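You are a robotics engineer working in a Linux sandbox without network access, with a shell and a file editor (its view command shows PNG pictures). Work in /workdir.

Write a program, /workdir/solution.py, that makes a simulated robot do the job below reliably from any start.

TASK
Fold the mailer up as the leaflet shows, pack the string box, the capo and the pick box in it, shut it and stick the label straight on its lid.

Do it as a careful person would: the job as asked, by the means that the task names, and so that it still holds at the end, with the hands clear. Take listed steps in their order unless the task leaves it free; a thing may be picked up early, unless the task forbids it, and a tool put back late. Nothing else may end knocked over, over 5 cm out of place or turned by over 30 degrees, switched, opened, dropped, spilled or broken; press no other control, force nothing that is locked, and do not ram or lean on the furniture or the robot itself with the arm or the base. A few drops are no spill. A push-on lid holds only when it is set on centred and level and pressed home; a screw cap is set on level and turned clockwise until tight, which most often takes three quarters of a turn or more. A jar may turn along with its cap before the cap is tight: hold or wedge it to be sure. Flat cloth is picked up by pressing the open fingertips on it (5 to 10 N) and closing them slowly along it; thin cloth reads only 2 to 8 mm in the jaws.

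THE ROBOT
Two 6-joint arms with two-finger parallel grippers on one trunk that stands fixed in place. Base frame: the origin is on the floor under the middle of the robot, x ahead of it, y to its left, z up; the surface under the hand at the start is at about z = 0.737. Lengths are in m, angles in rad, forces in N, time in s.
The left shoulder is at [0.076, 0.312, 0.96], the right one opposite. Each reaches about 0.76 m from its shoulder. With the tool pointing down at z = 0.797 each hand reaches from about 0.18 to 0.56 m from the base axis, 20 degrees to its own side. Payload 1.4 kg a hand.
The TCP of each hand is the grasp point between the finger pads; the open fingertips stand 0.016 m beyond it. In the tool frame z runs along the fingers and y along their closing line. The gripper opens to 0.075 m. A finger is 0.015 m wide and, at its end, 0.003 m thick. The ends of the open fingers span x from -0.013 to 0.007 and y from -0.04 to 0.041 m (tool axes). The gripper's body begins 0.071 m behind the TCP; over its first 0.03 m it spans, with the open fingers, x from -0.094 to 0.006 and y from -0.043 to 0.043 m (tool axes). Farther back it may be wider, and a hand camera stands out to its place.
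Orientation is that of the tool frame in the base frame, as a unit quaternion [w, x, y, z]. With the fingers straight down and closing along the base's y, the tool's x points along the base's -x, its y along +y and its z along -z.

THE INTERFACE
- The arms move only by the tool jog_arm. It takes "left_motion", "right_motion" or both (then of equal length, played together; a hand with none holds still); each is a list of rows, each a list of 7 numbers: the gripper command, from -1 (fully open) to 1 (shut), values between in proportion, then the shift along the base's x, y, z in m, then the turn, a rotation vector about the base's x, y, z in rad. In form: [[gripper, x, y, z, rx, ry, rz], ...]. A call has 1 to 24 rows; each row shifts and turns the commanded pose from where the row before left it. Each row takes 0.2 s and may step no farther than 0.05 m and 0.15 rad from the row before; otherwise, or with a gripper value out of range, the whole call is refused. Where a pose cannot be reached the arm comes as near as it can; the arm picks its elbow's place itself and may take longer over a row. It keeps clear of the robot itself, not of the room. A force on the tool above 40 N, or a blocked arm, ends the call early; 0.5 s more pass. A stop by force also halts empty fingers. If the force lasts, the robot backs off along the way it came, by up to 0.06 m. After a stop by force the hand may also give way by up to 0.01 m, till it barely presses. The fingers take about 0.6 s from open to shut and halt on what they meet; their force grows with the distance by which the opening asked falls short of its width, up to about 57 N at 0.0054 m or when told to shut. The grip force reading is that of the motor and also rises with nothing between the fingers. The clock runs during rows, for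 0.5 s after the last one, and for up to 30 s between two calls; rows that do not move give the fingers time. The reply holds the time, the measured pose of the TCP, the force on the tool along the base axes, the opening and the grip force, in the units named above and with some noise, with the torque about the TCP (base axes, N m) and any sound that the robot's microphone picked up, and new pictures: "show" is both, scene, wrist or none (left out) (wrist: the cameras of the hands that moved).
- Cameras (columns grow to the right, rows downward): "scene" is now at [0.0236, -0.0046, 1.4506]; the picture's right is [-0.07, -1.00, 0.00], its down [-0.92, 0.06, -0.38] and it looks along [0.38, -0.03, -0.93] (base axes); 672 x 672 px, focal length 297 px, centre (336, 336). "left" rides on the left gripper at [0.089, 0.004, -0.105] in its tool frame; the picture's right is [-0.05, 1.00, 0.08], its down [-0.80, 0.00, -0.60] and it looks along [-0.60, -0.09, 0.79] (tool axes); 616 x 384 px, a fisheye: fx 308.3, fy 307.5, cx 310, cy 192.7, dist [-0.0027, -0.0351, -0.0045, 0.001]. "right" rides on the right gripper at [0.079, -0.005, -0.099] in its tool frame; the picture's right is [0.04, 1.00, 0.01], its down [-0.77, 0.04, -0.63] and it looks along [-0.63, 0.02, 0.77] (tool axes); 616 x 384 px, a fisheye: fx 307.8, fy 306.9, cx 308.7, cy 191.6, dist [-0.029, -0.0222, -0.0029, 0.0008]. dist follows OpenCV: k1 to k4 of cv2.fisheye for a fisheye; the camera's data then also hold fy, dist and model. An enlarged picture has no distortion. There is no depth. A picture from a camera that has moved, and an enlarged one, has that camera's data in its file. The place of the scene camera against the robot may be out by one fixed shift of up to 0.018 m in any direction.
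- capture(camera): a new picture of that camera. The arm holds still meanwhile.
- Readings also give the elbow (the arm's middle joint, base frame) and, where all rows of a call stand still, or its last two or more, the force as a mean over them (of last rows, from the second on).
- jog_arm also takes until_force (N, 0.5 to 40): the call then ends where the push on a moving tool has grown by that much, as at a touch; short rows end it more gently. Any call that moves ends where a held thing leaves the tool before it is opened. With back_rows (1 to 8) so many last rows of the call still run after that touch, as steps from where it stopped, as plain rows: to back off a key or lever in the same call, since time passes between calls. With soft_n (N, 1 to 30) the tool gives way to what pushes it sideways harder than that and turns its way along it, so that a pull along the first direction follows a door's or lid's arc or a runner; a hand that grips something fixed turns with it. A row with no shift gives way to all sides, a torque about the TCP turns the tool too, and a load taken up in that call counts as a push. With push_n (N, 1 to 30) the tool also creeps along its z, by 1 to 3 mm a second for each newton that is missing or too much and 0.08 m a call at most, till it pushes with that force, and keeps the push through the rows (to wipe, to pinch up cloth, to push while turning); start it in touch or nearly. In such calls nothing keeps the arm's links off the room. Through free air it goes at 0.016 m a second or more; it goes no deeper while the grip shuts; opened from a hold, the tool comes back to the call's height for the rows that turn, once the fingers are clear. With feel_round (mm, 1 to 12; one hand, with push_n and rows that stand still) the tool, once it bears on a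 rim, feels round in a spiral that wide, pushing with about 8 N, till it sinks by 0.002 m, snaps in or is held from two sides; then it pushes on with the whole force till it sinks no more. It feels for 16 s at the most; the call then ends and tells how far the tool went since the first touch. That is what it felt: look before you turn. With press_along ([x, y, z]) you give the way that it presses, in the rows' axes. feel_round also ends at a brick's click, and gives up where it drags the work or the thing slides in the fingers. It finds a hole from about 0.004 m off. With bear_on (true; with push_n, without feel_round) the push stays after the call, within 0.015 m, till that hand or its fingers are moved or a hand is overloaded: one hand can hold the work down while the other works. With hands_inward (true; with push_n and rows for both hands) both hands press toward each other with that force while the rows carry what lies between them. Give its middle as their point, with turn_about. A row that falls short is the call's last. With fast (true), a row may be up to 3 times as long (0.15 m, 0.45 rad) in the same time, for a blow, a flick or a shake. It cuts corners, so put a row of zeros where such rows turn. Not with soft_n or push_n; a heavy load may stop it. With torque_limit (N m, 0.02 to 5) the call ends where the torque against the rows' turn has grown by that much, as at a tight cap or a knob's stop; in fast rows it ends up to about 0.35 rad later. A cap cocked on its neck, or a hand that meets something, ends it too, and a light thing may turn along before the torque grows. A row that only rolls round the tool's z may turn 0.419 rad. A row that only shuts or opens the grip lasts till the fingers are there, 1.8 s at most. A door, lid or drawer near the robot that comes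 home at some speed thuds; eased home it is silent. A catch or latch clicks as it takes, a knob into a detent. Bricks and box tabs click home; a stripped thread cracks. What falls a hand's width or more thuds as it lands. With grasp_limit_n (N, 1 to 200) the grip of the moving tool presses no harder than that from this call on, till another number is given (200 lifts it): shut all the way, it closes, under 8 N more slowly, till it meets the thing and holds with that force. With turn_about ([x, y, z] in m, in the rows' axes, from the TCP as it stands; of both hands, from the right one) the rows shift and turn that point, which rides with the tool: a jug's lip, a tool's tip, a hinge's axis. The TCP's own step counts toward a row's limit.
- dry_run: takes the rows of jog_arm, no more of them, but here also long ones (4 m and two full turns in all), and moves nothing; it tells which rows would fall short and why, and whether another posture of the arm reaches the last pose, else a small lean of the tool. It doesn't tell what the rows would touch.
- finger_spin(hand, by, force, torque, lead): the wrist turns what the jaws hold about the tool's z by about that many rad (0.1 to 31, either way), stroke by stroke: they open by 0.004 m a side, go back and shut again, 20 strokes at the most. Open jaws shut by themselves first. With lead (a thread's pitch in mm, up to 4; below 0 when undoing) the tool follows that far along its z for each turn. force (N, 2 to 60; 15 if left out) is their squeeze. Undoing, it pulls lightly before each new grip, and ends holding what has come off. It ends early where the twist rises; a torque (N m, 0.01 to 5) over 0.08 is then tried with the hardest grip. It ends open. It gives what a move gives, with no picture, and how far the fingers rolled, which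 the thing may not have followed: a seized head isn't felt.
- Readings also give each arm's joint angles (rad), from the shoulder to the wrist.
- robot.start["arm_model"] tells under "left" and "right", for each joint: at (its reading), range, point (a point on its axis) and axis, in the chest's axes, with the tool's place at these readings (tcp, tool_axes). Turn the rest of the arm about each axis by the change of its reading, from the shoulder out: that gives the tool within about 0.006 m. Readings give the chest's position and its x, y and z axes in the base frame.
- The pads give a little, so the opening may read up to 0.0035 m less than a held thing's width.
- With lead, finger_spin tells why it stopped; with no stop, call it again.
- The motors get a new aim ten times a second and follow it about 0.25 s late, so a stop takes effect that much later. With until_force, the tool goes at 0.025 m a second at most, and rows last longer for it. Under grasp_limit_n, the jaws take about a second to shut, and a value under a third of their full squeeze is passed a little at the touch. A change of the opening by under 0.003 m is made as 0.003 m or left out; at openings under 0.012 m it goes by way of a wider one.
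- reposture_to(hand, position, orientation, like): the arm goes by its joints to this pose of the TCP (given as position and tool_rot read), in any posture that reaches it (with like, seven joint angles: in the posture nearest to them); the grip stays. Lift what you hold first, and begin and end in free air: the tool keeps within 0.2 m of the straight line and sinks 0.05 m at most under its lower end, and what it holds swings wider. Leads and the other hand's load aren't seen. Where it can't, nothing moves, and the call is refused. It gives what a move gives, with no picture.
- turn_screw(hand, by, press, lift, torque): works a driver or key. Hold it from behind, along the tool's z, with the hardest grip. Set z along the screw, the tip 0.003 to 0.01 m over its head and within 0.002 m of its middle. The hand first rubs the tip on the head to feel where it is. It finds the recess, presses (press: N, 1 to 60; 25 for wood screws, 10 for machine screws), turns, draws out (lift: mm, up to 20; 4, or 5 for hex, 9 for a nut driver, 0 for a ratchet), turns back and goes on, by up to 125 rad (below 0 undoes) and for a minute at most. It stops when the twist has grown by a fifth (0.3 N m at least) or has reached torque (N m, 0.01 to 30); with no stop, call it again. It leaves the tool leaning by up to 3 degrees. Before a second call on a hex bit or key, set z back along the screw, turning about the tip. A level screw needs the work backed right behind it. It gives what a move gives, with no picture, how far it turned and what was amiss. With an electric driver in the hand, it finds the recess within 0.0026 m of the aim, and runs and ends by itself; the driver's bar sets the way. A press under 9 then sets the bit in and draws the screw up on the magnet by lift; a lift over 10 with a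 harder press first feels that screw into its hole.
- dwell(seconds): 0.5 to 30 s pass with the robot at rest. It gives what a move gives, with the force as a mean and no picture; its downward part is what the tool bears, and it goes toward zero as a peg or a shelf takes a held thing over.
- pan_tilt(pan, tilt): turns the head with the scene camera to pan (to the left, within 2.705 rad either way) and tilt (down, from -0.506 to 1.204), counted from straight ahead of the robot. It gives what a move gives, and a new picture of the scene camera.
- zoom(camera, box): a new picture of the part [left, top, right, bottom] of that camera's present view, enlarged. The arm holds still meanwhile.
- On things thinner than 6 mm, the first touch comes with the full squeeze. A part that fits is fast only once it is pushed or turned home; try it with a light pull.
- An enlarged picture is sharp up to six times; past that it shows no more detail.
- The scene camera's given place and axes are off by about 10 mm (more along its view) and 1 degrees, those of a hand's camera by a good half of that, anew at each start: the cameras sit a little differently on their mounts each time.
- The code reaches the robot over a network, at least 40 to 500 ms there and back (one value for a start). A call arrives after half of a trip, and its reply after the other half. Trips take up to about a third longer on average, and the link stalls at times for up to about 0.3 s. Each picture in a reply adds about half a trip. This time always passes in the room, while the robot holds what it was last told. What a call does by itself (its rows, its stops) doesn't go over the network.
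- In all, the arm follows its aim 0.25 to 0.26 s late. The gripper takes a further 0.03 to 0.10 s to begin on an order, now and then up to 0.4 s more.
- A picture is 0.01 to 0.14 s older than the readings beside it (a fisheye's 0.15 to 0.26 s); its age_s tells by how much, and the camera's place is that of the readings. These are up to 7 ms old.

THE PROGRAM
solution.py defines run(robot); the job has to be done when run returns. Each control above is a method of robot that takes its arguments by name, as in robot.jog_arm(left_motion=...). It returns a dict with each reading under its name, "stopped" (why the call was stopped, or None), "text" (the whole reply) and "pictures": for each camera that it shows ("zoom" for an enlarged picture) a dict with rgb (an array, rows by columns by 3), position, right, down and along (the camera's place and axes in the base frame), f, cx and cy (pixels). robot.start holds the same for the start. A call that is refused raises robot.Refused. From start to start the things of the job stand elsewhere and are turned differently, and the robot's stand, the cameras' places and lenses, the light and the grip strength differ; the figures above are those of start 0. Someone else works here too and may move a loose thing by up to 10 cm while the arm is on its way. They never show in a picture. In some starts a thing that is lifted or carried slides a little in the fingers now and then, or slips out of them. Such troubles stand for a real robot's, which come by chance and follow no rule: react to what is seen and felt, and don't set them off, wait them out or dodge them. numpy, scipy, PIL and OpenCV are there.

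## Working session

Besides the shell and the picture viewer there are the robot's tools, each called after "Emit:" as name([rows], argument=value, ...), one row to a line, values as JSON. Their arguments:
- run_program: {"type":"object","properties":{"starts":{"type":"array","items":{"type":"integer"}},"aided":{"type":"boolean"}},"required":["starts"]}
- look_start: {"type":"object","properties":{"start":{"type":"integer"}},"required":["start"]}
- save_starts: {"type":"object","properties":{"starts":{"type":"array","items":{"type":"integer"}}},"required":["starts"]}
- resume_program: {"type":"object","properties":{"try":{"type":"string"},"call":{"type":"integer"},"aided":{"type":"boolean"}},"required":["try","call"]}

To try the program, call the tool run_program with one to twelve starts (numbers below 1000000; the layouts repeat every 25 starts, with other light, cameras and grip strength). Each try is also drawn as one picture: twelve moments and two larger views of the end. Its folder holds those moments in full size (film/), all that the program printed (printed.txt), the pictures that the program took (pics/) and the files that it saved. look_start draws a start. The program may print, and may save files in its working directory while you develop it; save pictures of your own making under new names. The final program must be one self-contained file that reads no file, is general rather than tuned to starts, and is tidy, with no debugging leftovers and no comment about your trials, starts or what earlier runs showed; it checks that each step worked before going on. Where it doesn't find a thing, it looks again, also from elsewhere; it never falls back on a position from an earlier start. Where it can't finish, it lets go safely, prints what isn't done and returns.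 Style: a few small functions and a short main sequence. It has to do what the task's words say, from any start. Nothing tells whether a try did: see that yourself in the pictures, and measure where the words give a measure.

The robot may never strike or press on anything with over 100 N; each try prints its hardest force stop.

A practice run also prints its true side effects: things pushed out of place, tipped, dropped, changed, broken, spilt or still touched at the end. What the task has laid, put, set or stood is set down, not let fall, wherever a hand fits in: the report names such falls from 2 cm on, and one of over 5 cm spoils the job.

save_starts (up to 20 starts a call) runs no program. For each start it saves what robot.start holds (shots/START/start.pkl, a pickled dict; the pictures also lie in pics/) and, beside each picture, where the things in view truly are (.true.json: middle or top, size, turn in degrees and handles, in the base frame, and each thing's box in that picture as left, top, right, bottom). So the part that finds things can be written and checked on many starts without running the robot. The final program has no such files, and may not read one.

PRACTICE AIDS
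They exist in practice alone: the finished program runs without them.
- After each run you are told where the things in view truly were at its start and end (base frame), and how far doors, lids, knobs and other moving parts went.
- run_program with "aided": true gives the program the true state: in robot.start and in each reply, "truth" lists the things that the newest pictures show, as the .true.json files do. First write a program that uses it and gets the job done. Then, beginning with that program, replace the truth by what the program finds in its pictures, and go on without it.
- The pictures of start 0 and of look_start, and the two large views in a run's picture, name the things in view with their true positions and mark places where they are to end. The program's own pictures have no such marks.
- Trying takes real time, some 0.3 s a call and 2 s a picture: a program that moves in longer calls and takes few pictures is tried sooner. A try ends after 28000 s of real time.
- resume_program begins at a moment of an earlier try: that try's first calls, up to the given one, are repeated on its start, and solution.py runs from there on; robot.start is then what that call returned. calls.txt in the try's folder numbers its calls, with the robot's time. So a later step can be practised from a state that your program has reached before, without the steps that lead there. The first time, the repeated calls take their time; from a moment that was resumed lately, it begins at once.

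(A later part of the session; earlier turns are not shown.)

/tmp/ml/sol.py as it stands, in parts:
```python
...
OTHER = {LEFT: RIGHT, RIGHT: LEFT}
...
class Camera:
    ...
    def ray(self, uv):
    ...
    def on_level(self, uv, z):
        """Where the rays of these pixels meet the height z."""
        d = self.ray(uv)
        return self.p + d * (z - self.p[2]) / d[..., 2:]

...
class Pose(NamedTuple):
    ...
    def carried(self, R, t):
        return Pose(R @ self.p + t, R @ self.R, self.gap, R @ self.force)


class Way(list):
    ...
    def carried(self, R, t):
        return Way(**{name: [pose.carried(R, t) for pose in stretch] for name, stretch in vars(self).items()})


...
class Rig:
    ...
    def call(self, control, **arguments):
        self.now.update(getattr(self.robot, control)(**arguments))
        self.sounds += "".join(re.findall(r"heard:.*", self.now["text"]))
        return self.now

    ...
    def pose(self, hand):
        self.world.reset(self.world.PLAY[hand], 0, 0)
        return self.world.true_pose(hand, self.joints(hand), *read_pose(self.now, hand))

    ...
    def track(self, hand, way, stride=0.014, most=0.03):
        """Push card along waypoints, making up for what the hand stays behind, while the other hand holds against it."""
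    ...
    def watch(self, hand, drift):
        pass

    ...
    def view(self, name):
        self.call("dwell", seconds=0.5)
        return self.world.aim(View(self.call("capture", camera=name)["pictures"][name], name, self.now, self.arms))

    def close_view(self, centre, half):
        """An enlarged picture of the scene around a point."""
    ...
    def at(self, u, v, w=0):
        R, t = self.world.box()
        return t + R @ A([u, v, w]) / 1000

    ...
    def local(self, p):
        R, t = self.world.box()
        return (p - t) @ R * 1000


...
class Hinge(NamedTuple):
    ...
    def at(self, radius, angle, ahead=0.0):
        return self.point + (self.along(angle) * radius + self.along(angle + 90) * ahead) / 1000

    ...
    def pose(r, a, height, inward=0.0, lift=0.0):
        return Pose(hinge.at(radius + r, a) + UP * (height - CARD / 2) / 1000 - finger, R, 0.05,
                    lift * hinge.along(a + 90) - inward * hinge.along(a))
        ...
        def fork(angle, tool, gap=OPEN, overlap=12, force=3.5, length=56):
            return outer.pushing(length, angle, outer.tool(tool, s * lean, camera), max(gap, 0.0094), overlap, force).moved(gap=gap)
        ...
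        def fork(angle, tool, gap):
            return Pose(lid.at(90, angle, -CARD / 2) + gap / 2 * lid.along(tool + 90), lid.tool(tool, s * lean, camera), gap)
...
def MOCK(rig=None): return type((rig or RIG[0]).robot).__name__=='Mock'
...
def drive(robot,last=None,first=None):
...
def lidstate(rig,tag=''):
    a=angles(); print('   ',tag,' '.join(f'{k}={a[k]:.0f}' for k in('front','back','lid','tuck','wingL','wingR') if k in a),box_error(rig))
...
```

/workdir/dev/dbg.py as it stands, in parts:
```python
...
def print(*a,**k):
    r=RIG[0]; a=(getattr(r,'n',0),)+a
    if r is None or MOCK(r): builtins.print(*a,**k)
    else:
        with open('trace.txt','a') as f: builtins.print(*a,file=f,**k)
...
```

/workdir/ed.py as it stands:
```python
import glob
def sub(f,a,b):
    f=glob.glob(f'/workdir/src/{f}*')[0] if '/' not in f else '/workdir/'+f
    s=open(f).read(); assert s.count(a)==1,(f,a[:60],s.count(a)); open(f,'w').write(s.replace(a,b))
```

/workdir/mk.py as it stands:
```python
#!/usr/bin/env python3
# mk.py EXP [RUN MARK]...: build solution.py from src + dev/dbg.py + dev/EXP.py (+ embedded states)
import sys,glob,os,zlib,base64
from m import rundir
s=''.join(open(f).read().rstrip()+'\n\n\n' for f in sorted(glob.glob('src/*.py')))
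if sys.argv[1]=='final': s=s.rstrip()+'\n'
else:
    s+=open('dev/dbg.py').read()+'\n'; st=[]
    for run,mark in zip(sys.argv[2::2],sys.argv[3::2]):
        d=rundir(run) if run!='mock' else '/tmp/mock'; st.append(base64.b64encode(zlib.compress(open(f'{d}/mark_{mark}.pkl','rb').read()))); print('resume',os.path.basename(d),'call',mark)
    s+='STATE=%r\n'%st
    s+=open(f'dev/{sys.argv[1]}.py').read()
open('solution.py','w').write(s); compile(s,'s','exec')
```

```bash
cd /workdir && ./tr 128_start111 | cut -c1-200; python3 dev/lg.py 128_start111 0 2000 lr lid tuck 2>&1 | cut -c1-170 | head -40
```

```text
720 look (0.436 -0.144 -82) fearR=90 outerR=90 topR=83 tuck=71 wingR=88~90
720 - shutting the lid 0
760 peak err [-12 -6 -1] back=91 bearL=90 fearL=90 front=91 innerL=89 lid=87 outerL=90 topL=90 tuck=45 wingL=89
761 done F13/15 err [-5 -2 -3] lid=56 tuck=64
766 flush False lid None ~55
766 - shutting the lid 1
803 peak err [-13 -5 1] lid=87 tuck=41
804 done F15/18 err [-7 -4 -1] lid=56 tuck=64
809 flush False lid None ~56
809 - shutting the lid 2
847 peak err [-16 -7 2] lid=87 tuck=42
848 done F15/15 err [-11 -7 0] lid=57 tuck=64
853 flush False lid None ~57
853 - shutting the lid 3
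889 peak err [-19 -8 2] lid=87 tuck=41
890 done F15/17 err [-15 -7 0] lid=57 tuck=64
895 flush False lid None ~57
895 - shutting the lid 4
935 peak err [-9 -2 0] lid=87 tuck=42
936 done F15/16 err [-4 -1 -2] lid=56 tuck=64
941 flush False lid None ~56
941 - shutting the lid 5
980 peak err [-14 -11 2] lid=87 tuck=43
981 done F14/16 err [-11 -11 1] lid=58 tuck=64
986 flush False lid None ~57
986 ERROR FAILED shutting the lid: Trouble('shutting the lid does not work') [('shut_lid', 2172), ('persist', 1547)]
986 END FAILED shutting the lid: Trouble('shutting the lid does not work') t=1863 real 601 cpu 19 MB 144
988 after 20 s tuck=64 wingR=88 
720     tuck=70.6 box[-1 1 2 0 t0] 
721 travel  l[-125 110 21] e[-3 -1 -2] F[-1 -3 1] g0 r[-39 -54 170] e[-1 -1 -1] F[0 0 0] g55 lid=56.2 tuck=70.6 box[-1 1 2 0 t0] 
723 take_hold  l[-55 77 21] e[-3 1 -2] F[0 1 0] g0 r[-39 -54 170] e[-1 -1 -1] F[0 0 0] g55  
724 settle  l[-56 78 19] e[-1 -1 0] F[0 -1 0] g0 r[-39 -54 170] e[-1 -1 -1] F[-1 0 1] g55  
725 take_hold  l[-49 77 3] e[1 -3 -5] F[0 -1 1] g0 r[-39 -54 170] e[-1 -1 -1] F[0 0 0] g55  
726 take_hold  l[-53 78 0] e[5 -4 1] F[-3 -2 12] g0 r[-39 -54 170] e[-1 -1 -1] F[-1 0 1] g55  
729 tuck_in  l[-50 80 0] e[4 -4 1] F[-1 -1 10] g0 r[-39 -47 118] e[-1 -2 -1] F[1 -1 0] g55 lid=56.2 tuck=70.6 box[1 2 2 -0 t0] 
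730 settle  l[-50 80 0] e[4 -4 1] F[-2 0 11] g0 r[-40 -49 116] e[0 1 1] F[-1 0 0] g55  
731 track  l[-50 79 0] e[4 -4 1] F[-3 1 12] g0 r[-41 -41 106] e[1 -2 -2] F[0 0 1] g51 lid=56.2 tuck=73.1 box[1 2 2 -0 t0] 
732 track  l[-50 79 -1] e[5 -3 2] F[-4 1 11] g0 r[-40 -29 104] e[0 -1 3] F[-1 1 1] g47 lid=56.6 tuck=84.8 box[0 10 2 -2 t0] 
733 track  l[-51 79 -1] e[5 -4 2] F[-2 4 12] g0 r[-38 -21 106] e[-2 4 4] F[0 -2 1] g42 lid=55.0 tuck=95.7 box[1 12 2 -1 t0] 
734 track  l[-51 79 -1] e[5 -3 2] F[-4 3 12] g0 r[-37 -13 111] e[-3 4 3] F[0 -3 1] g42 lid=51.4 tuck=106.7 box[1 13 2 -1 t0] 
735 track  l[-50 78 -1] e[5 -3 2] F[-3 2 12] g0 r[-39 -5 114] e[-2 3 2] F[0 -2 0] g42 lid=49.6 tuck=117.2 box[1 13 2 -1 t1] 
736 tuck_in  l[-50 80 -1] e[5 -3 2] F[-2 2 13] g0 r[-38 -1 115] e[-2 0 1] F[2 -3 2] g36 lid=47.8 tuck=123.9 box[1 14 2 -1 t1] 
737 track  l[-51 81 -1] e[5 -4 2] F[-4 1 13] g0 r[-38 -11 108] e[-2 -1 2] F[0 -1 2] g36 lid=52.3 tuck=115.8 box[1 14 2 -1 t0] 
738 track  l[-50 81 -1] e[4 -4 2] F[-1 2 13] g0 r[-39 -17 106] e[-1 -4 -2] F[-1 -1 1] g36 lid=54.3 tuck=108.1 box[1 14 2 -1 t0] 
739 track  l[-50 81 -1] e[4 -4 2] F[-2 -1 12] g0 r[-41 -26 101] e[1 -1 -1] F[-1 0 0] g36 lid=58.6 tuck=96.8 box[1 13 2 -1 t0] 
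740 track  l[-50 81 -1] e[4 -4 2] F[-3 1 12] g0 r[-41 -31 99] e[1 0 -1] F[0 1 1] g36 lid=60.5 tuck=90.7 box[1 13 2 -0 t0] 
741 tuck_in  l[-50 80 -1] e[4 -4 2] F[-4 1 11] g0 r[-40 -32 99] e[0 2 0] F[0 0 0] g29 lid=62.1 tuck=92.7 box[0 12 2 -0 t0] 
742 track  l[-50 80 -1] e[4 -4 2] F[-3 1 12] g0 r[-42 -36 86] e[1 3 1] F[1 0 1] g29 lid=69.4 tuck=91.9 box[0 12 2 -1 t0] 
743 track  l[-50 80 -1] e[4 -4 2] F[-1 -1 12] g0 r[-42 -39 75] e[2 2 -2] F[1 -1 2] g29 lid=74.8 tuck=88.3 box[0 13 2 -1 t0] 
744 track  l[-50 80 -1] e[4 -4 2] F[-2 0 12] g0 r[-42 -39 68] e[1 -2 -2] F[1 -2 2] g36 lid=76.9 tuck=86.0 box[0 13 2 -1 t0] 
745 track  l[-50 80 -1] e[4 -4 2] F[-2 0 12] g0 r[-41 -41 66] e[0 -3 0] F[0 -1 1] g36 lid=79.2 tuck=81.4 box[0 13 2 -1 t0] 
746 track  l[-50 80 -1] e[4 -4 2] F[-2 1 12] g0 r[-41 -43 69] e[1 -3 -2] F[-1 -1 1] g36 lid=78.7 tuck=81.4 box[0 13 2 -1 t0] 
747 track  l[-50 80 -1] e[4 -4 2] F[-3 1 12] g0 r[-40 -49 68] e[0 -4 -1] F[0 0 1] g60 lid=78.4 tuck=81.3 box[0 13 2 -1 t0] 
748 track  l[-50 80 -1] e[4 -4 2] F[-2 0 12] g0 r[-39 -58 67] e[-1 -2 -1] F[0 1 2] g60 lid=81.8 tuck=76.5 box[-1 8 2 1 t0] 
749 track  l[-50 80 -1] e[4 -4 2] F[-2 1 11] g0 r[-41 -58 61] e[0 -2 -6] F[1 0 5] g60 lid=84.7 tuck=64.2 box[-1 8 2 1 t0] 
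750 track  l[-50 80 -1] e[4 -4 2] F[-3 -1 11] g0 r[-41 -58 59] e[1 -2 -7] F[3 -1 10] g60 lid=86.0 tuck=55.9 box[-1 8 2 1 t0] 
751 track  l[-50 80 -1] e[4 -4 2] F[-1 -1 12] g0 r[-41 -58 58] e[1 -2 -6] F[3 -2 12] g60 lid=86.2 tuck=52.4 box[-1 8 2 1 t0] 
752 track  l[-50 80 -1] e[4 -4 2] F[-2 0 11] g0 r[-41 -58 57] e[1 -2 -5] F[5 -5 14] g60 lid=86.4 tuck=49.3 box[-1 8 2 1 t0] 
753 track  l[-50 80 -1] e[4 -4 2] F[-3 1 12] g0 r[-44 -53 56] e[4 -7 -4] F[4 -3 13] g60 lid=86.5 tuck=48.2 box[-4 13 2 1 t0] 
754 track  l[-50 80 -1] e[4 -4 2] F[-3 1 12] g0 r[-44 -53 57] e[4 -7 -5] F[2 -2 12] g60 lid=86.5 tuck=47.7 box[-4 13 2 1 t0] 
755 track  l[-50 80 -1] e[4 -4 2] F[-2 0 12] g0 r[-44 -54 56] e[3 -7 -4] F[2 -2 11] g60 lid=86.6 tuck=47.4 box[-4 13 2 1 t0] 
756 track  l[-50 80 -1] e[4 -4 2] F[-2 1 12] g0 r[-44 -54 56] e[4 -6 -4] F[2 -1 11] g60 lid=86.6 tuck=47.3 box[-4 13 2 1 t0] 
757 track  l[-50 80 -1] e[4 -4 2] F[-3 0 12] g0 r[-43 -55 56] e[3 -6 -4] F[1 1 8] g60 lid=86.5 tuck=47.3 box[-4 13 2 1 t0] 
758 track  l[-50 80 -1] e[4 -4 2] F[-2 0 12] g0 r[-43 -54 56] e[3 -6 -4] F[1 0 9] g60  
759 track  l[-50 80 -1] e[4 -4 2] F[-3 0 12] g0 r[-43 -54 56] e[3 -6 -4] F[1 0 8] g60  
760 tuck_in  l[-50 80 -1] e[4 -4 2] F[-2 -2 11] g0 r[-42 -56 54] e[2 -5 -2] F[0 -1 14] g60 lid=86.7 tuck=44.8 box[-4 13 2 1 t0] 
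761 tuck_in  l[-50 79 -1] e[4 -4 2] F[-3 0 12] g0 r[-39 -61 120] e[-2 1 2] F[-1 -2 0] g60 lid=55.9 tuck=63.7 box[-1 5 2 3 t0] 
762 let_go  l[-47 78 3] e[1 -2 -5] F[-2 -3 2] g0 r[-39 -61 120] e[-1 1 2] F[0 0 -1] g60  
```

```bash
cd /workdir && cat > /tmp/ed1.py <<'EOF'
from ed import sub
sub('k_','home = [fork(78, 18, 0.036), fork(81, 0, 0.06), fork(91, 0, 0.06)]','home = [fork(78, 18, 0.036), fork(81, 6, 0.046), fork(83, 0, 0.06), fork(91, 0, 0.06)]')
sub('k_','''    rig.trim[hand] *= 0
    rig.track(hand, way.lower)
''','''    rig.trim[hand] *= 0
    slid = rig.local(rig.pose(OTHER[hand])[0])[1] - 67     # the mailer has gone back to the backstop
    way = way.carried(np.eye(3), rig.way(0, 1) * slid / 1000)
    rig.track(hand, way.lower)
''')
EOF
PYTHONPATH=. python3 /tmp/ed1.py; cat > dev/x52.py <<'EOF'
_persist0=persist
def persist(rig,what,step,is_done,tries=4): return _persist0(rig,what,step,is_done,min(tries,3))
def run(robot):
    rig=drive(robot,first="shutting the lid",last="shutting the lid")
    if not MOCK(rig): rig.call('dwell',seconds=20); rig.close_view(rig.at(0,0),.16); lidstate(rig,'after 20 s')
EOF
./mk.py x52 126_start110 611 126_start111 719
```

```text
resume 126_start110 call 611
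resume 126_start111 call 719
```

Emit:
resume_program(try="126_start111", call=719, aided=true)

```text
start 111: the program ran to its end; ended at 1585 s after 41 calls; force stops 0; side effects: none; picture: runs/129_start111/film.png
truly, at the start (base frame, m): mailer middle [0.376, -0.082, 0.739], turned -84.0 degrees; string box middle [0.448, 0.267, 0.752], turned -105.0 degrees; mailer inside top [0.38, -0.082, 0.74], turned -84.0 degrees; capo middle [0.529, 0.25, 0.753], turned -102.0 degrees; pick box middle [0.616, 0.244, 0.752], turned 71.0 degrees; label middle [0.391, -0.411, 0.812], turned -102.0 degrees; mailer front wall middle [0.288, -0.091, 0.739], turned to 0.0 degrees (shut 90.0, open 0.0); black player clock key middle [0.286, 0.661, 0.779], slid to -0.0 (shut 0.0, open 0.003); mailer left front ear middle [0.276, 0.031, 0.739], turned to -0.0 degrees (shut 90.0, open 0.0); mailer right front ear middle [0.301, -0.212, 0.739], turned to -0.0 degrees (shut 90.0, open 0.0); mailer left outer wall middle [0.363, 0.043, 0.739], turned to 0.0 degrees (shut 90.0, open 0.0); clock reset key middle [0.259, 0.704, 0.776], slid to -0.0 (shut 0.0, open 0.003); mailer left wall top middle [0.36, 0.074, 0.739], turned to 0.0 degrees (shut 90.0, open 0.0); mailer right outer wall middle [0.389, -0.207, 0.739], turned to 0.0 degrees (shut 90.0, open 0.0); mailer left inner wall middle [0.357, 0.104, 0.739], turned to 0.0 degrees (shut 90.0, open 0.0); mailer back wall middle [0.465, -0.073, 0.739], turned to -0.0 degrees (shut 90.0, open 0.0)
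truly, at the end (base frame, m): mailer middle [0.442, -0.142, 0.739], turned -81.0 degrees; mailer inside top [0.446, -0.141, 0.74], turned -81.0 degrees; label middle [0.447, -0.158, 0.793], turned -79.0 degrees; black player clock key middle [0.286, 0.661, 0.779], slid to -0.0 (shut 0.0, open 0.003); clock reset key middle [0.259, 0.704, 0.776], slid to -0.0 (shut 0.0, open 0.003); label feeder middle [0.428, -0.419, 0.775], turned -102.0 degrees; chess clock middle [0.259, 0.704, 0.748], turned 121.0 degrees; white player clock key middle [0.233, 0.748, 0.779], slid to -0.0 (shut 0.0, open 0.003); mailer right front ear middle [0.422, -0.241, 0.765], turned to 89.5 degrees (shut 90.0, open 0.0); mailer right wall top middle [0.456, -0.236, 0.794], turned to 83.4 degrees (shut 90.0, open 0.0); mailer right outer wall middle [0.457, -0.239, 0.766], turned to 89.5 degrees (shut 90.0, open 0.0); mailer right lid wing middle [0.454, -0.228, 0.771], turned to 88.9 degrees (shut 90.0, open 0.0); mailer right inner wall middle [0.456, -0.232, 0.767], turned to 95.8 degrees (shut 90.0, open 0.0); mailer front wall middle [0.38, -0.151, 0.766], turned to 89.1 degrees (shut 90.0, open 0.0); mailer tuck flap middle [0.383, -0.151, 0.765], turned to 88.7 degrees (shut 90.0, open 0.0); mailer lid middle [0.442, -0.142, 0.791], turned to 90.9 degrees (shut 90.0, open 0.0)
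truly, parts that move: mailer front wall turns from 90 (shut) to 0 (open) degrees: 0 at the start, 0 to 90.7 on the way, 89.1 at the end; black player clock key slides from 0 (shut) to 3 (open) mm: -0 at the start, -0 to -0 on the way, -0 at the end; mailer left front ear turns from 90 (shut) to 0 (open) degrees: -0 at the start, -0 to 89.5 on the way, 89.5 at the end; mailer right front ear turns from 90 (shut) to 0 (open) degrees: -0 at the start, -0 to 89.5 on the way, 89.5 at the end; mailer left outer wall turns from 90 (shut) to 0 (open) degrees: 0 at the start, 0 to 89.5 on the way, 89.5 at the end; clock reset key slides from 0 (shut) to 3 (open) mm: -0 at the start, -0 to -0 on the way, -0 at the end; mailer left wall top turns from 90 (shut) to 0 (open) degrees: 0 at the start, 0 to 90 on the way, 90 at the end; mailer right outer wall turns from 90 (shut) to 0 (open) degrees: 0 at the start, 0 to 89.5 on the way, 89.5 at the end
```

```bash
cd /workdir && ./tr 129_start111 | cut -c1-200; python3 dev/lg.py 129_start111 731 2000 lr lid tuck 2>&1 | cut -c1-170 | head -32
```

```text
720 look (0.436 -0.144 -82) fearR=90 front=91 outerR=90 topR=83 tuck=71 wingR=88~90
720 - shutting the lid 0
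752 peak err [-8 -2 -1] back=91 fearL=90 front=89 innerL=89 lid=91 outerL=90 topL=90 tuck=89 wingL=89
753 done F14/13 err [-8 -1 -1] 
757 look (0.441 -0.143 -81) innerR=96
758 flush True lid 90.9 ~87
758 END ok t=1562 real 89 cpu 4 MB 142
760 after 20 s front=89 lid=91 tuck=89 wingR=89 
731 settle  l[-50 80 -1] e[4 -4 2] F[-1 1 11] g0 r[-40 -49 117] e[0 0 0] F[0 0 0] g55 lid=56.2 tuck=70.6 box[1 2 2 -0 t0] 
732 track  l[-50 80 -1] e[4 -4 2] F[-2 1 11] g0 r[-40 -41 105] e[0 -2 0] F[-1 -1 2] g51 lid=56.4 tuck=74.7 box[1 2 2 -0 t0] 
733 track  l[-50 80 -1] e[4 -4 2] F[-1 3 12] g0 r[-38 -27 105] e[-2 -2 2] F[1 -1 1] g47 lid=56.3 tuck=85.2 box[1 10 2 -2 t0] 
734 track  l[-50 79 -1] e[4 -4 2] F[-2 3 14] g0 r[-38 -21 106] e[-2 4 4] F[0 -1 1] g42 lid=54.6 tuck=98.6 box[1 11 2 -1 t0] 
735 track  l[-50 79 -1] e[4 -3 2] F[-2 3 12] g0 r[-38 -11 112] e[-2 3 2] F[0 -1 0] g42 lid=50.8 tuck=109.9 box[1 12 2 -1 t0] 
736 track  l[-50 79 -2] e[4 -3 3] F[-2 1 11] g0 r[-38 -5 114] e[-2 3 2] F[0 -3 1] g42 lid=48.7 tuck=118.6 box[1 12 2 -1 t0] 
737 tuck_in  l[-50 80 -1] e[4 -3 2] F[-2 2 12] g0 r[-38 -3 115] e[-1 1 2] F[1 -3 2] g36 lid=47.6 tuck=124.5 box[2 13 2 -1 t0] 
738 track  l[-49 80 -1] e[4 -3 2] F[-3 -1 12] g0 r[-38 -11 105] e[-2 1 3] F[-1 0 1] g36 lid=52.9 tuck=118.2 box[2 14 2 -1 t0] 
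739 track  l[-49 81 -1] e[4 -4 2] F[-1 -1 12] g0 r[-40 -15 102] e[0 -2 -2] F[0 0 1] g36 lid=54.5 tuck=115.1 box[2 13 2 -1 t0] 
740 track  l[-49 81 -1] e[4 -4 2] F[-2 0 11] g0 r[-40 -16 100] e[0 -1 -2] F[0 -1 1] g36 lid=56.2 tuck=114.1 box[2 13 2 -1 t0] 
741 track  l[-49 81 -1] e[4 -4 2] F[-2 -1 11] g0 r[-39 -17 99] e[0 -1 -1] F[0 -1 2] g36 lid=57.2 tuck=113.5 box[2 13 2 -1 t0] 
742 tuck_in  l[-50 80 -1] e[4 -4 2] F[-1 -1 11] g0 r[-40 -18 99] e[0 1 0] F[0 1 1] g28 lid=58.9 tuck=122.8 box[0 12 2 -1 t0] 
743 track  l[-50 80 -1] e[4 -4 2] F[-2 0 12] g0 r[-41 -23 87] e[1 3 0] F[2 -2 2] g28 lid=66.5 tuck=121.7 box[0 12 2 -1 t0] 
744 track  l[-50 80 -1] e[4 -4 2] F[-1 -2 12] g0 r[-40 -26 73] e[0 2 0] F[1 -1 2] g28 lid=74.7 tuck=121.0 box[0 12 2 -1 t0] 
745 track  l[-50 80 -1] e[4 -4 2] F[-1 -2 11] g0 r[-41 -29 67] e[0 0 -1] F[0 -2 2] g36 lid=77.0 tuck=107.7 box[0 12 2 -1 t0] 
746 track  l[-50 80 -1] e[4 -4 2] F[-1 -2 12] g0 r[-42 -31 69] e[1 -2 -1] F[1 -1 2] g36 lid=78.5 tuck=98.7 box[0 12 2 -1 t0] 
747 track  l[-50 80 -1] e[4 -4 2] F[-3 0 12] g0 r[-40 -33 69] e[0 -6 -3] F[0 -3 3] g46 lid=78.9 tuck=98.5 box[0 12 2 -1 t0] 
748 track  l[-50 80 -1] e[3 -4 2] F[-1 0 12] g0 r[-41 -38 67] e[0 -5 -1] F[-1 1 1] g60 lid=80.1 tuck=98.1 box[0 12 2 -1 t0] 
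749 track  l[-50 80 -1] e[3 -4 2] F[-1 0 12] g0 r[-40 -43 66] e[0 -5 -3] F[0 0 3] g60 lid=81.5 tuck=97.2 box[-1 8 2 1 t0] 
750 track  l[-50 80 -1] e[3 -4 2] F[-1 0 11] g0 r[-42 -44 59] e[1 -4 -3] F[1 2 2] g60 lid=85.8 tuck=93.6 box[-1 8 2 1 t0] 
751 track  l[-50 80 -1] e[3 -4 2] F[-2 0 11] g0 r[-41 -44 53] e[0 -4 -1] F[1 1 3] g60 lid=89.5 tuck=90.1 box[-1 8 2 1 t0] 
752 tuck_in  l[-50 80 -1] e[3 -4 2] F[-1 -1 12] g0 r[-40 -47 49] e[-1 -1 3] F[1 0 13] g60 lid=90.9 tuck=88.6 box[-1 8 2 1 t0] 
753 tuck_in  l[-50 80 -1] e[3 -4 2] F[-2 -2 11] g0 r[-38 -49 121] e[-2 1 1] F[0 2 -1] g60 lid=90.9 tuck=88.7 box[0 8 2 1 t0] 
754 let_go  l[-45 78 5] e[-1 -2 -7] F[1 2 -1] g0 r[-39 -49 121] e[-1 1 1] F[0 0 0] g60  
755 let_go  l[-125 110 14] e[-1 1 5] F[-1 -2 1] g0 r[-39 -49 121] e[-1 2 1] F[0 1 0] g60  
756 travel  l[-651 -134 212] e[-3 -1 1] F[-1 1 0] g75 r[305 -273 212] e[0 -1 1] F[0 -1 0] g75  
758     lid=90.9 tuck=88.7 box[-1 1 2 -0 t0] 
```

```bash
cd /workdir && sed -i 's/\[0\])\[1\] - 67     # the mailer has gone/[0])[1] - 65     # the mailer has gone/' src/k_lid.py; grep -n "watch\|marks\|\.share\|on_level" src/*.py dev/dbg.py | cut -c1-220; cat src/a_geo.py src/b_model.py src/c_arm.py
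```

```text
src/c_arm.py:131:    def on_level(self, uv, z):
src/d_world.py:220:        view.marks, view.share = (uv, found), found.sum() / max(len(k), 40)
src/d_world.py:221:        if view.share < least:
src/d_world.py:224:        return view.share >= least
src/e_rig.py:179:            self.watch(hand, drift)
src/e_rig.py:182:    def watch(self, hand, drift):
src/f_find.py:5:# The things to pack: size, and weights of log red, green and blue whose least sum marks the colour.
dev/dbg.py:32:        if isinstance(o,View): return ('View',{k:v for k,v in dict(vars(o),rgb=o.rgb.shape,hands=None,marks=None,room=cv2.imencode('.jpg',np.uint8(np.clip(o.room*127+128,0,255)),[cv2.IMWRITE_JPEG_QUALITY,88
dev/dbg.py:66:    im=view.rgb.copy(); uv,good=view.marks
dev/dbg.py:127:    if not r or view.share<.7 or np.linalg.norm(d[:2])>.0025 or abs(d[2])>.02: print('   see',view.name,'%.2f'%view.share,'n',len(view.marks[0]),(d*[1000,1000,57.3]).round(1),box_error(rig))
dev/dbg.py:216:def watching(*names):
dev/dbg.py:219:    Rig.watch=_w
import re
from contextlib import suppress
from functools import cached_property, partial
from itertools import product
from typing import NamedTuple

import cv2
import numpy as np
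from scipy.ndimage import grey_erosion, map_coordinates
from scipy.spatial import cKDTree
from scipy.spatial.transform import Rotation

A = np.array
rad = np.radians
HANDS = LEFT, RIGHT = "left", "right"
SIDE = {LEFT: -1, RIGHT: 1}
OTHER = {LEFT: RIGHT, RIGHT: LEFT}
UP, LEVEL = A([0.0, 0.0, 1.0]), A([1.0, 1.0, 0.0])


class Trouble(Exception):
    """A step cannot be done or did not work."""


class Doubt(Trouble):
    """A thing may have been moved; nothing has been tried yet."""


# ---------------------------------------------------------------- geometry

def unit(v):
    v = A(v, float)
    return v / np.linalg.norm(v, axis=-1, keepdims=True)


def short(value, wanted, scale):
    """A cost for falling short of what is wanted."""
    return (np.maximum(wanted - value, 0) / scale) ** 2


def rot(v):
    """Matrix of a rotation vector, or matrices of many."""
    v = A(v, float)
    return cv2.Rodrigues(v)[0] if v.ndim == 1 else Rotation.from_rotvec(v.reshape(-1, 3)).as_matrix().reshape(*v.shape, 3)


def rotvec(R):
    return cv2.Rodrigues(R)[0].ravel()


def motion(a, b):
    """The rigid motion (R, t) from one place (x, y, yaw) on the table to another."""
    R = rot(UP * (b - a))
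    return R, (b - R @ a) * LEVEL


def frame(z, x=None, y=None):
    """Tool axes with the fingers along z and x (or else y) as near as may be to the way given."""
    z = unit(z)
    x = np.cross(y, z) if x is None else A(x, float)
    x = unit(x - z * (x @ z))
    return np.stack([x, np.cross(z, x), z], 1)


DOWN = frame([0, 0, -1], x=[-1, 0, 0])


def leaning(toward, tilt, roll):
    """Tool axes for a hand whose body leans by tilt toward a level direction, its camera rolled away from the robot."""
    return rot(np.cross(UP, unit(toward)) * rad(tilt)) @ rot(UP * rad(roll)) @ DOWN


LEANS = [(tilt, leaning([np.cos(toward), np.sin(toward), 0], tilt, roll)) for tilt in (0, 15, 30, 43, 55)
         for toward in rad(np.arange(0, 360 if tilt else 1, 30)) for roll in range(-120, 121, 30)]
# ---------------------------------------------------------------- the mailer's cut pattern
# Mailer frame: origin under the middle of its floor, u to the right, v toward the lid, in mm.

CARD = 2.8


def mirrored(half):
    return half + [(-u, v) for u, v in half[::-1]]


def cut_pattern():
    """For each panel: its parent, a point of the crease between them, the crease's axis, its outline."""
    panels = {
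        "floor": (None, (0, 0), (1, 0), mirrored([(98.4, -61.4), (98.4, 61.4)])),
        "front": ("floor", (0, -61.4), (-1, 0),
                  mirrored([(0, -106.5), (7, -109.4), (10.5, -116.4), (95, -116.4), (95, -61.4)])),
        "back": ("floor", (0, 61.4), (1, 0), mirrored([(95, 61.4), (95, 116.5)])),
        "lid": ("back", (0, 116.5), (1, 0), mirrored([(87, 116.5), (87, 236)])),
        "tuck": ("lid", (0, 236), (1, 0), mirrored([(82.4, 236), (82.4, 262), (80, 273), (72, 281.3), (61, 284)])),
    }
    ear = [(95, 64), (149.5, 64), (152.2, 67), (152.2, 98.5), (128, 111.7), (95, 114.4)]
    wing = [(87, 118), (99, 122.5), (111.5, 133.5), (123.5, 151), (132.8, 170), (132.8, 212.8), (87, 228.6)]
    inner = [(213, 20), (216.2, 22), (216.2, 42.5), (213, 44.5), (213, 55.6), (160, 58.5)]
    for k, s in (("R", 1), ("L", -1)):
        for name, parent, u0, outline in (
                ("fear", "front", 95, [(u, -v) for u, v in ear[::-1]]),
                ("bear", "back", 95, ear),
                ("outer", "floor", 98.4, [(98.4, -62), (153.4, -62), (153.4, 62), (98.4, 62)]),
                ("top", "outer" + k, 153.4, [(153.4, -58.7), (160, -58.5), (160, 58.5), (153.4, 58.7)]),
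                ("inner", "top" + k, 160, [(u, -v) for u, v in inner[::-1]] + inner),
                ("wing", "lid", 87, wing)):
            panels[name + k] = (parent, (s * u0, 0), (0, -s), [(s * u, v) for u, v in outline][::s])
    return panels


PANELS = cut_pattern()
CREASES = list(PANELS)[1:]
SLOTS = [[(a * u, b * v) for u, v in ((89.6, 19), (89.6, 45), (94, 45), (94, 19))][::a * b]
         for a in (1, -1) for b in (1, -1)]
CONTENTS = A([(u, v, 22) for u, v in mirrored([(70, -25), (70, 32)])]) / 1000


def flat(points):
    """Points of the pattern as they lie in the unfolded card's middle plane (m)."""
    return np.c_[A(points, float), np.full(len(points), CARD / 2)] / 1000


def fold(angles, R0=np.eye(3), t0=np.zeros(3)):
    """The rigid motion (R, t) of every panel for these crease angles."""
    out = {"floor": (R0, t0)}
    for name, angle in zip(CREASES, angles):
        parent, (u, v), (a, b), _ = PANELS[name]
        R, t = out[parent]
        r, c = rot([a * angle, b * angle, 0]), A([u, v, CARD / 2]) / 1000
        out[name] = (R @ r, t + R @ (c - r @ c))
    return out


def edge_samples(step=4):
    """Points along the pattern's edges: panel number, place, direction, and whether it is a crease or a slit."""
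    outlines = [A(p[3], np.float32) for p in PANELS.values()]
    rows = []
    for k, poly in enumerate(outlines + [A(s, np.float32) for s in SLOTS]):
        for a, b in zip(poly, np.roll(poly, -1, 0)):
            length = np.linalg.norm(b - a)
            if length < 7:
                continue
            d, n = (b - a) / length, max(1, int((length - 4) / step))
            for s in 2 + (length - 4) * (np.arange(n) + 0.5) / n:
                p, slot = a + d * s, k >= len(outlines)
                near = [not slot and any(cv2.pointPolygonTest(o, (float(p[0] + d[1] * w), float(p[1] - d[0] * w)), False) >= 0
                                         for o in outlines) for w in (0.3, 4)]
                rows.append((0 if slot else k, *p, *d, near[0], near[1] and not near[0]))
    rows = A(rows)
    return rows[:, 0].astype(int), flat(rows[:, 1:3]), np.c_[rows[:, 3:5], 0 * rows[:, 0]], rows[:, 5] > 0, rows[:, 6] > 0


EDGE_PANEL, EDGE_POINT, EDGE_WAY, EDGE_CREASE, EDGE_SLIT = edge_samples()
PANEL_POINTS = {name: np.r_[EDGE_POINT[EDGE_PANEL == k][::2],
                            flat(panel[3] + [(u, v) for u in range(-210, 211, 10) for v in range(-110, 290, 10)
                                             if cv2.pointPolygonTest(A(panel[3], np.float32), (u, v), False) > 0])]
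                for k, (name, panel) in enumerate(PANELS.items())}
SIDES = {name: np.concatenate([np.stack([flat(poly), flat(poly[1:] + poly[:1])], 1) for poly in SLOTS * (name == "floor") + [panel[3]]])
         for name, panel in PANELS.items()}
SIDE_BENT = {name: cKDTree(EDGE_POINT[EDGE_CREASE]).query(sides.mean(1))[0] < 0.003 for name, sides in SIDES.items()}
# ---------------------------------------------------------------- arms and cameras

JOINTS = [0, 1, 3, 4, 5, 6]
TIP = A([-0.002, 0.0, 0.016])          # between the fingertips, from the TCP in tool axes
STIFFNESS = A([70, 70, 70, 11, 11, 11])    # of the joints, N m per rad
SAG = rad([0, 0.05, 0.08, 0.55, 0.5, 0])   # how far the joints give, per N m
# Balls that cover a hand: x, y, z from the fingertips and radius (mm). The first two are the fingertips.
FINGER_BALLS = [(x, s * y, z, r) for x, y, z, r in (
    (0, 1, -4, 4), (1, 3, -17, 5), (-13, 3, -18, 5), (-1, 6, -34, 8), (-17, 6, -34, 7), (-31, 6, -36, 7),
    (-5, 10, -57, 12), (-28, 10, -57, 12), (-51, 10, -59, 12)) for s in (1, -1)]
HAND_BALLS = A(FINGER_BALLS + [(x, y, -94, 22) for x in (-11, -42, -73) for y in (-27, 27)] + [
    (-42, 0, -135, 34), (-42, 0, -180, 34), (91, 0, -130, 26), (40, 0, -138, 10)]) / 1000
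BALL_SPREAD = np.sign(HAND_BALLS[:, 1]) * np.r_[np.full(len(FINGER_BALLS), 0.5), np.full(10, 0.22)]
RADII = np.r_[HAND_BALLS[:, 3], np.full(9, 0.038), 0.045, 0.045]
LEEWAY = np.minimum(RADII + 0.003, 0.022)      # the room that each ball should have


class Arm:
    """Kinematics of one arm, for one pose or many. Its poses are those of the point between the fingertips."""

    UPRIGHT = A([0, 0, 0, 0, np.pi / 2, 0])

    def __init__(self, start, hand):
        m, chest = start["arm_model"][hand], A(start["chest position"])
        self.at, self.range = A(m["at"])[JOINTS], A(m["range"])[JOINTS]
        self.points, self.axes = A(m["point"])[JOINTS] + chest, unit(A(m["axis"])[JOINTS])
        self.R = Rotation.from_matrix(A(m["tool_axes"]).T).as_matrix()
        self.p = A(m["tcp"]) + chest + self.R @ TIP
        self.p, self.R, self.points, self.axes = self.forward(self.UPRIGHT)
        self.at = self.UPRIGHT
        self.points[4, 0] -= 0.026      # to the middle of that joint's motor
        self.straight = -np.diff(np.arctan2(*np.diff(self.points[1:4, ::2].T)))[0]      # the elbow of the stretched arm
        self.range[1:3, 0] = -0.6, self.straight + 0.2

    def forward(self, q):
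        """Tip, tool axes, and a point and the axis of every joint."""
        turns = rot(self.axes * (q - self.at)[..., None])
        R, t, points, axes = np.eye(3) + 0 * turns[..., 0, :, :], np.zeros(3), [], []
        for j, (c, a) in enumerate(zip(self.points, self.axes)):
            points.append(R @ c + t)
            axes.append(R @ a)
            R = R @ turns[..., j, :, :]
            t = points[-1] - R @ c
        return R @ self.p + t, R @ self.R, np.stack(points, -2), np.stack(axes, -2)

    def inverse(self, p, R):
        """Joint angles for a pose, whether or not the joints can turn that far."""
        base, shoulder, elbow, pitch = self.points[:4]
        centre = A([*self.points[5, :2], self.points[4, 2]])
        x, y, z = np.moveaxis(p - R @ (self.p - centre) - base, -1, 0)
        swing = np.arctan2(y, x)
        M = rot(-swing[..., None] * UP) @ R
        dip = np.arctan2(M[..., 0, 2], M[..., 2, 2]) % (2 * np.pi)
        upper, fore, wrist, foot = (complex(d[2], d[0]) for d in (elbow - shoulder, pitch - elbow, centre - pitch, shoulder - base))
        span = z + 1j * np.hypot(x, y) - foot - wrist * np.exp(1j * dip)
        cosine = (np.abs(span) ** 2 - abs(upper) ** 2 - abs(fore) ** 2) / (2 * abs(upper * fore))
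        bend = self.straight + np.arccos(np.clip(cosine, -1, 1)) - 3 * np.clip(cosine - 1, 0, 0.3)
        lift = np.angle(span / (upper + fore * np.exp(1j * bend)))
        turns = [swing, lift, bend, dip - lift - bend, -np.arcsin(np.clip(M[..., 1, 2], -1, 1)), np.arctan2(M[..., 1, 0], M[..., 1, 1])]
        return self.UPRIGHT + np.stack(turns, -1) * np.sign(self.axes.sum(1))

    def slack(self, q):
        """How far the joints are from the ends of their ranges."""
        return np.minimum(q - self.range[:, 0], self.range[:, 1] - q).min(-1)

    def balls(self, q, gap):
        """Centres of the balls that cover the hand and the arm."""
        p, R, points, _ = self.forward(q)
        hand = HAND_BALLS[:, :3] + np.multiply.outer(gap, BALL_SPREAD)[..., None] * [0, 1, 0]
        links = [np.linspace(points[..., j, :], points[..., j + 1, :], n, axis=-2)[..., 1:, :] for j, n in ((1, 5), (2, 7))]
        return np.concatenate([p[..., None, :] + hand @ np.swapaxes(R, -1, -2), *links, points[..., 4:5, :]], -2)

    def give(self, q, force):
        """How much farther the joints must be sent for the fingertips to press with this force."""
        p, _, points, axes = self.forward(q)
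        return (np.cross(axes, p[..., None, :] - points) * force[..., None, :]).sum(-1) / STIFFNESS

    def sag(self, q):
        """How far the arm's own weight bends each joint."""
        p, R, points, axes = self.forward(q)
        centres = np.r_[(points[1:5] + points[2:6]) / 2, [p + R @ [-0.04, 0, -0.115]]]
        weights = np.outer([1.47, 0.98, 0.46, 0.4, 0.75], -9.81 * UP)
        return SAG * [axes[j] @ np.cross(centres - points[j], weights)[max(j - 1, 0):].sum(0) for j in range(6)]


def distance_apart(way, others):
    """The least distance between one arm's balls along a way and the other arm's along each of several ways.
    Ways of equal length are gone together, otherwise the shorter one first."""
    use, m, n = np.r_[0, 1, 12, 13, 16:len(RADII)], len(way), others.shape[1]
    steps = np.arange(m if m == n else m + n - 1)
    a = way[..., use, :].astype(np.float32)[np.clip(steps - (n - 1) * (n < m), 0, m - 1)]
    b = others[..., use, :].astype(np.float32)[:, np.clip(steps - (m - 1) * (m < n), 0, n - 1)]
    square = (b ** 2).sum(-1)[..., None] + (a ** 2).sum(-1)[..., None, :] - b @ (2 * a.swapaxes(-1, -2))
    radii = np.r_[RADII[use][:-1], 0.03].astype(np.float32)
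    needed = np.add.outer(radii, radii)
    needed[-1, -8:-4] = needed[-8:-4, -1] = 0.1        # between a wrist's motor and the other elbow
    return (np.sqrt(np.abs(square)) - needed).min((1, 2, 3, 4))


BROWN = np.float32([1, 0, -1])


class Camera:
    """A picture with its lens and its place."""

    def __init__(self, picture):
        self.rgb = picture["rgb"]
        self.p = A(picture["position"], float)
        self.R = Rotation.from_matrix(A([picture[k] for k in ("right", "down", "along")]).T).as_matrix()
        self.f = A([picture["f"], picture.get("fy", picture["f"])])
        self.centre = A([picture["cx"], picture["cy"]]) - 0.5
        self.lens = [*picture["dist"][::-1], 1] if picture.get("dist") is not None else None

    def project(self, X):
        d = (X - self.p) @ self.R
        if self.lens is None:
            return self.centre + self.f * d[..., :2] / np.maximum(d[..., 2:], 1e-3)
        r = np.linalg.norm(d[..., :2], axis=-1, keepdims=True) + 1e-12
        angle = np.minimum(np.arctan2(r, d[..., 2:]), 1.4)
        return self.centre + self.f * d[..., :2] / r * angle * np.polyval(self.lens, angle ** 2)

    def ray(self, uv):
        xy = (A(uv, float) - self.centre) / self.f
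        if self.lens is None:
            return unit(np.concatenate([xy, np.ones_like(xy[..., :1])], -1)) @ self.R.T
        angle = r = np.linalg.norm(xy, axis=-1, keepdims=True) + 1e-12
        for _ in range(8):
            angle = r / np.polyval(self.lens, angle ** 2)
        return np.concatenate([xy / r * np.sin(angle), np.cos(angle)], -1) @ self.R.T

    def on_level(self, uv, z):
        """Where the rays of these pixels meet the height z."""
        d = self.ray(uv)
        return self.p + d * (z - self.p[2]) / d[..., 2:]

    def sees(self, uv, border=4):
        inside = ((uv > border) & (uv < A(self.rgb.shape[1::-1]) - 1 - border)).all(-1)
        return inside if self.lens is None else inside & (np.linalg.norm((uv - self.centre) / self.f, axis=-1) < 0.93)


def sample(image, uv):
    return map_coordinates(image, [uv[..., 1], uv[..., 0]], order=1, mode="nearest")


def tinge(rgb):
    """A picture's colours without their brightness."""
    light = np.log(cv2.GaussianBlur(rgb.astype(np.float32), (0, 0), 0.7) + 8)
    return light - light.mean(2, keepdims=True)


def brownness(rgb):
    return tinge(rgb) @ BROWN


def whiteness(rgb):
    return np.log(cv2.GaussianBlur(rgb.astype(np.float32), (0, 0), 0.5).min(2) + 8)


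def flutes(rgb):
    """The small dark spots that the card's flutes show on its cut faces."""
    light = np.log(cv2.GaussianBlur(rgb.astype(np.float32).mean(2), (0, 0), 0.7) + 8)
    return cv2.GaussianBlur(cv2.morphologyEx(light, cv2.MORPH_BLACKHAT, disc(7)), (0, 0), 1.5)


def disc(width):
    return cv2.getStructuringElement(cv2.MORPH_ELLIPSE, (int(width) | 1,) * 2)
```

```bash
cd /workdir; grep -n "the mailer has gone" src/k_lid.py; sed -n 196,226p src/d_world.py; sed -n 118,130p dev/dbg.py | cut -c1-260; grep -n "\.ray(" src/*.py | cut -c1-120; python3 - <<'EOF'
import re,glob,ast
s=''.join(open(f).read() for f in sorted(glob.glob('/workdir/src/*.py')))
t=ast.parse(s)
names=[n.name for n in ast.walk(t) if isinstance(n,(ast.FunctionDef,ast.ClassDef))]+[x.id for n in t.body if isinstance(n,ast.Assign) for x in ast.walk(n.targets[0]) if isinstance(x,ast.Name)]+[n.attr for n in ast.walk(t) if isinstance(n,ast.Attribute) and isinstance(n.ctx,ast.Store)]
print([n for n in set(names) if len(re.findall(r'\b'+n+r'\b',s))<2])
for f in ast.walk(t):
    if isinstance(f,ast.FunctionDef):
        st={n.id for n in ast.walk(f) if isinstance(n,ast.Name) and isinstance(n.ctx,ast.Store)}|{a.arg for a in f.args.args}; ld={n.id for n in ast.walk(f) if isinstance(n,ast.Name) and isinstance(n.ctx,ast.Load)}
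        if st-ld-{'_','self'}: print(f.name,st-ld-{'_','self'})
print(max(map(len,s.splitlines())))
EOF
```

```text
91:    slid = rig.local(rig.pose(OTHER[hand])[0])[1] - 65     # the mailer has gone back to the backstop
        return Outline(k, view.project(X[k] + normal[k] * lift[k, None]), n[k], lift[k, None], cut[k])

    def see(self, view, reaches=WIDE[1:], turn=0.0, least=0.55):
        """Fit the mailer's outline to a picture; tells whether the least share of it was found."""
        own = [self.MOUNT[view.name]]
        if view.name in HANDS:
            self.reset(self.PLAY[view.name], 0, rad([0.15, 0.08, 0.08, 0.2, 0.15, 0.3]))
            own += [self.OFFSET[view.name], self.STAND[view.name], self.PLAY[view.name]]
        self.prior = self.x.copy(), self.P.copy()
        active = self.free(*own, self.BOX, self.FOLDS)
        self.x[own[0]][3:] += turn
        for reach in reaches:
            k, uv, n, lift, cut = self.outline_in(view)
            s = np.arange(-reach, reach + 0.1, 0.25)
            strength = view.edge_strength(uv + n * s[:, None, None], n, cut)
            best = strength.argmax(0)
            found = (strength.max(0) > 0.1) & (best > 0) & (best < len(s) - 1)
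            target = uv + n * (s[best] - 0.2 * ~cut)[:, None]

            def measure(x):
                X, _, _, normal = self.edges(x)
                return ((self.aim(view, x).project(X[k] + normal[k] * lift) - target) * n).sum(1)[found]
            miss = self.update(measure, active, lambda r: 0.5 / (1 + (r / (reach / 3)) ** 2) ** 2)
        found[found] = np.abs(miss) < 1.3
        view.marks, view.share = (uv, found), found.sum() / max(len(k), 40)
        if view.share < least:
            self.x, self.P = self.prior
        self.aim(view)
        return view.share >= least

    def search_turn(self, view):
    print('  MOVE to (%.3f %.3f %.0f)'%(*goal[:2],np.degrees(goal[2])),'crowd',crowding(rig,np.linspace(rig.world.place(),goal,5))); old(rig,goal)
@wrap(World,'see')
def _(old,self,view,*a,**k):
    rig=RIG[0]
    if rig is not None and MOCK(rig) and not hasattr(rig,'offline'): return True
    p=self.place(); x0=self.x.copy(),self.P.copy(); r=old(self,view,*a,**k); d=self.place()-p
    if rig is not None and not MOCK(rig) and not LOOKING and rig.stage!='finding the things': record(rig,view.name,x0,None)
    if rig is None or MOCK(rig): return r
    overlay(rig,view,view.name[0])
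    if not r or view.share<.7 or np.linalg.norm(d[:2])>.0025 or abs(d[2])>.02: print('   see',view.name,'%.2f'%view.share,'n',len(view.marks[0]),(d*[1000,1000,57.3]).round(1),box_error(rig))
    return r
@wrap(None,'look')
def _(old,rig,*a):
src/c_arm.py:133:        d = self.ray(uv)
src/d_world.py:193:        beyond = view.p + view.ray(uv[k] + n[k] * 0.003 * view.f[0] / reach[k, None])
src/d_world.py:231:            rolled = view.project(view.p + view.ray(uv) @ rot(view.R[:, 2] * roll))
src/d_world.py:330:            clear = [v for v in views if (self.card_along(self.aim(v).p, v.p + v.ray(window)) < np.in
['on_level', 'run']
watch {'hand', 'drift'}
159
```

```bash
cd /workdir && cat > /tmp/ed1.py <<'EOF'
from ed import sub
sub('c_','''    def on_level(self, uv, z):
        """Where the rays of these pixels meet the height z."""
        d = self.ray(uv)
        return self.p + d * (z - self.p[2]) / d[..., 2:]

''','')
sub('e_','''            self.watch(hand, drift)
''','')
sub('e_','''    def watch(self, hand, drift):
        pass

''','')
sub('d_','''        found[found] = np.abs(miss) < 1.3
        view.marks, view.share = (uv, found), found.sum() / max(len(k), 40)
        if view.share < least:
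''','''        share = (np.abs(miss) < 1.3).sum() / max(len(k), 40)
        if share < least:
''')
sub('d_','return view.share >= least','return share >= least')
s=open('mk.py').read()
s=s.replace("else:\n","else:\n    s=s.replace('        if share < least:','        found[found]=np.abs(miss)<1.3; view.marks,view.share=(uv,found),share\\n        if share < least:')\n",1)
open('mk.py','w').write(s)
EOF
PYTHONPATH=. python3 /tmp/ed1.py; grep -n "share" src/*.py | cut -c1-140; grep -n "lead_lid_down\|crease_tuck" dev/dbg.py dev/sum.py tr | cut -c1-200; ./mk.py all; grep -c "view.marks,view.share" solution.py; cp solution.py /tmp/ml/sol.py; cat allmock
```

```text
src/d_world.py:199:        """Fit the mailer's outline to a picture; tells whether the least share of it was found."""
src/d_world.py:219:        share = (np.abs(miss) < 1.3).sum() / max(len(k), 40)
src/d_world.py:220:        if share < least:
src/d_world.py:223:        return share >= least
src/e_rig.py:13:    def toward(self, other, share):
src/e_rig.py:14:        return Pose(self.p + (other.p - self.p) * share, rot(rotvec(other.R @ self.R.T) * share) @ self.R,
src/e_rig.py:15:                    other.gap, self.force + (other.force - self.force) * share)
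src/f_find.py:9:NAME_FIELD = A([0.885, 0.455])      # the share of their length and width that the white field on top takes up
1
#!/bin/sh
mkdir -p /tmp/ml; cp solution.py /tmp/ml/sol.py
seq ${1:-0} ${2:-24} | OMP_NUM_THREADS=1 OPENBLAS_NUM_THREADS=1 xargs -P2 -I{} sh -c 'SOL=/tmp/ml/sol.py python3 dev/mock.py {} > /tmp/ml/{}.txt 2>&1'
```

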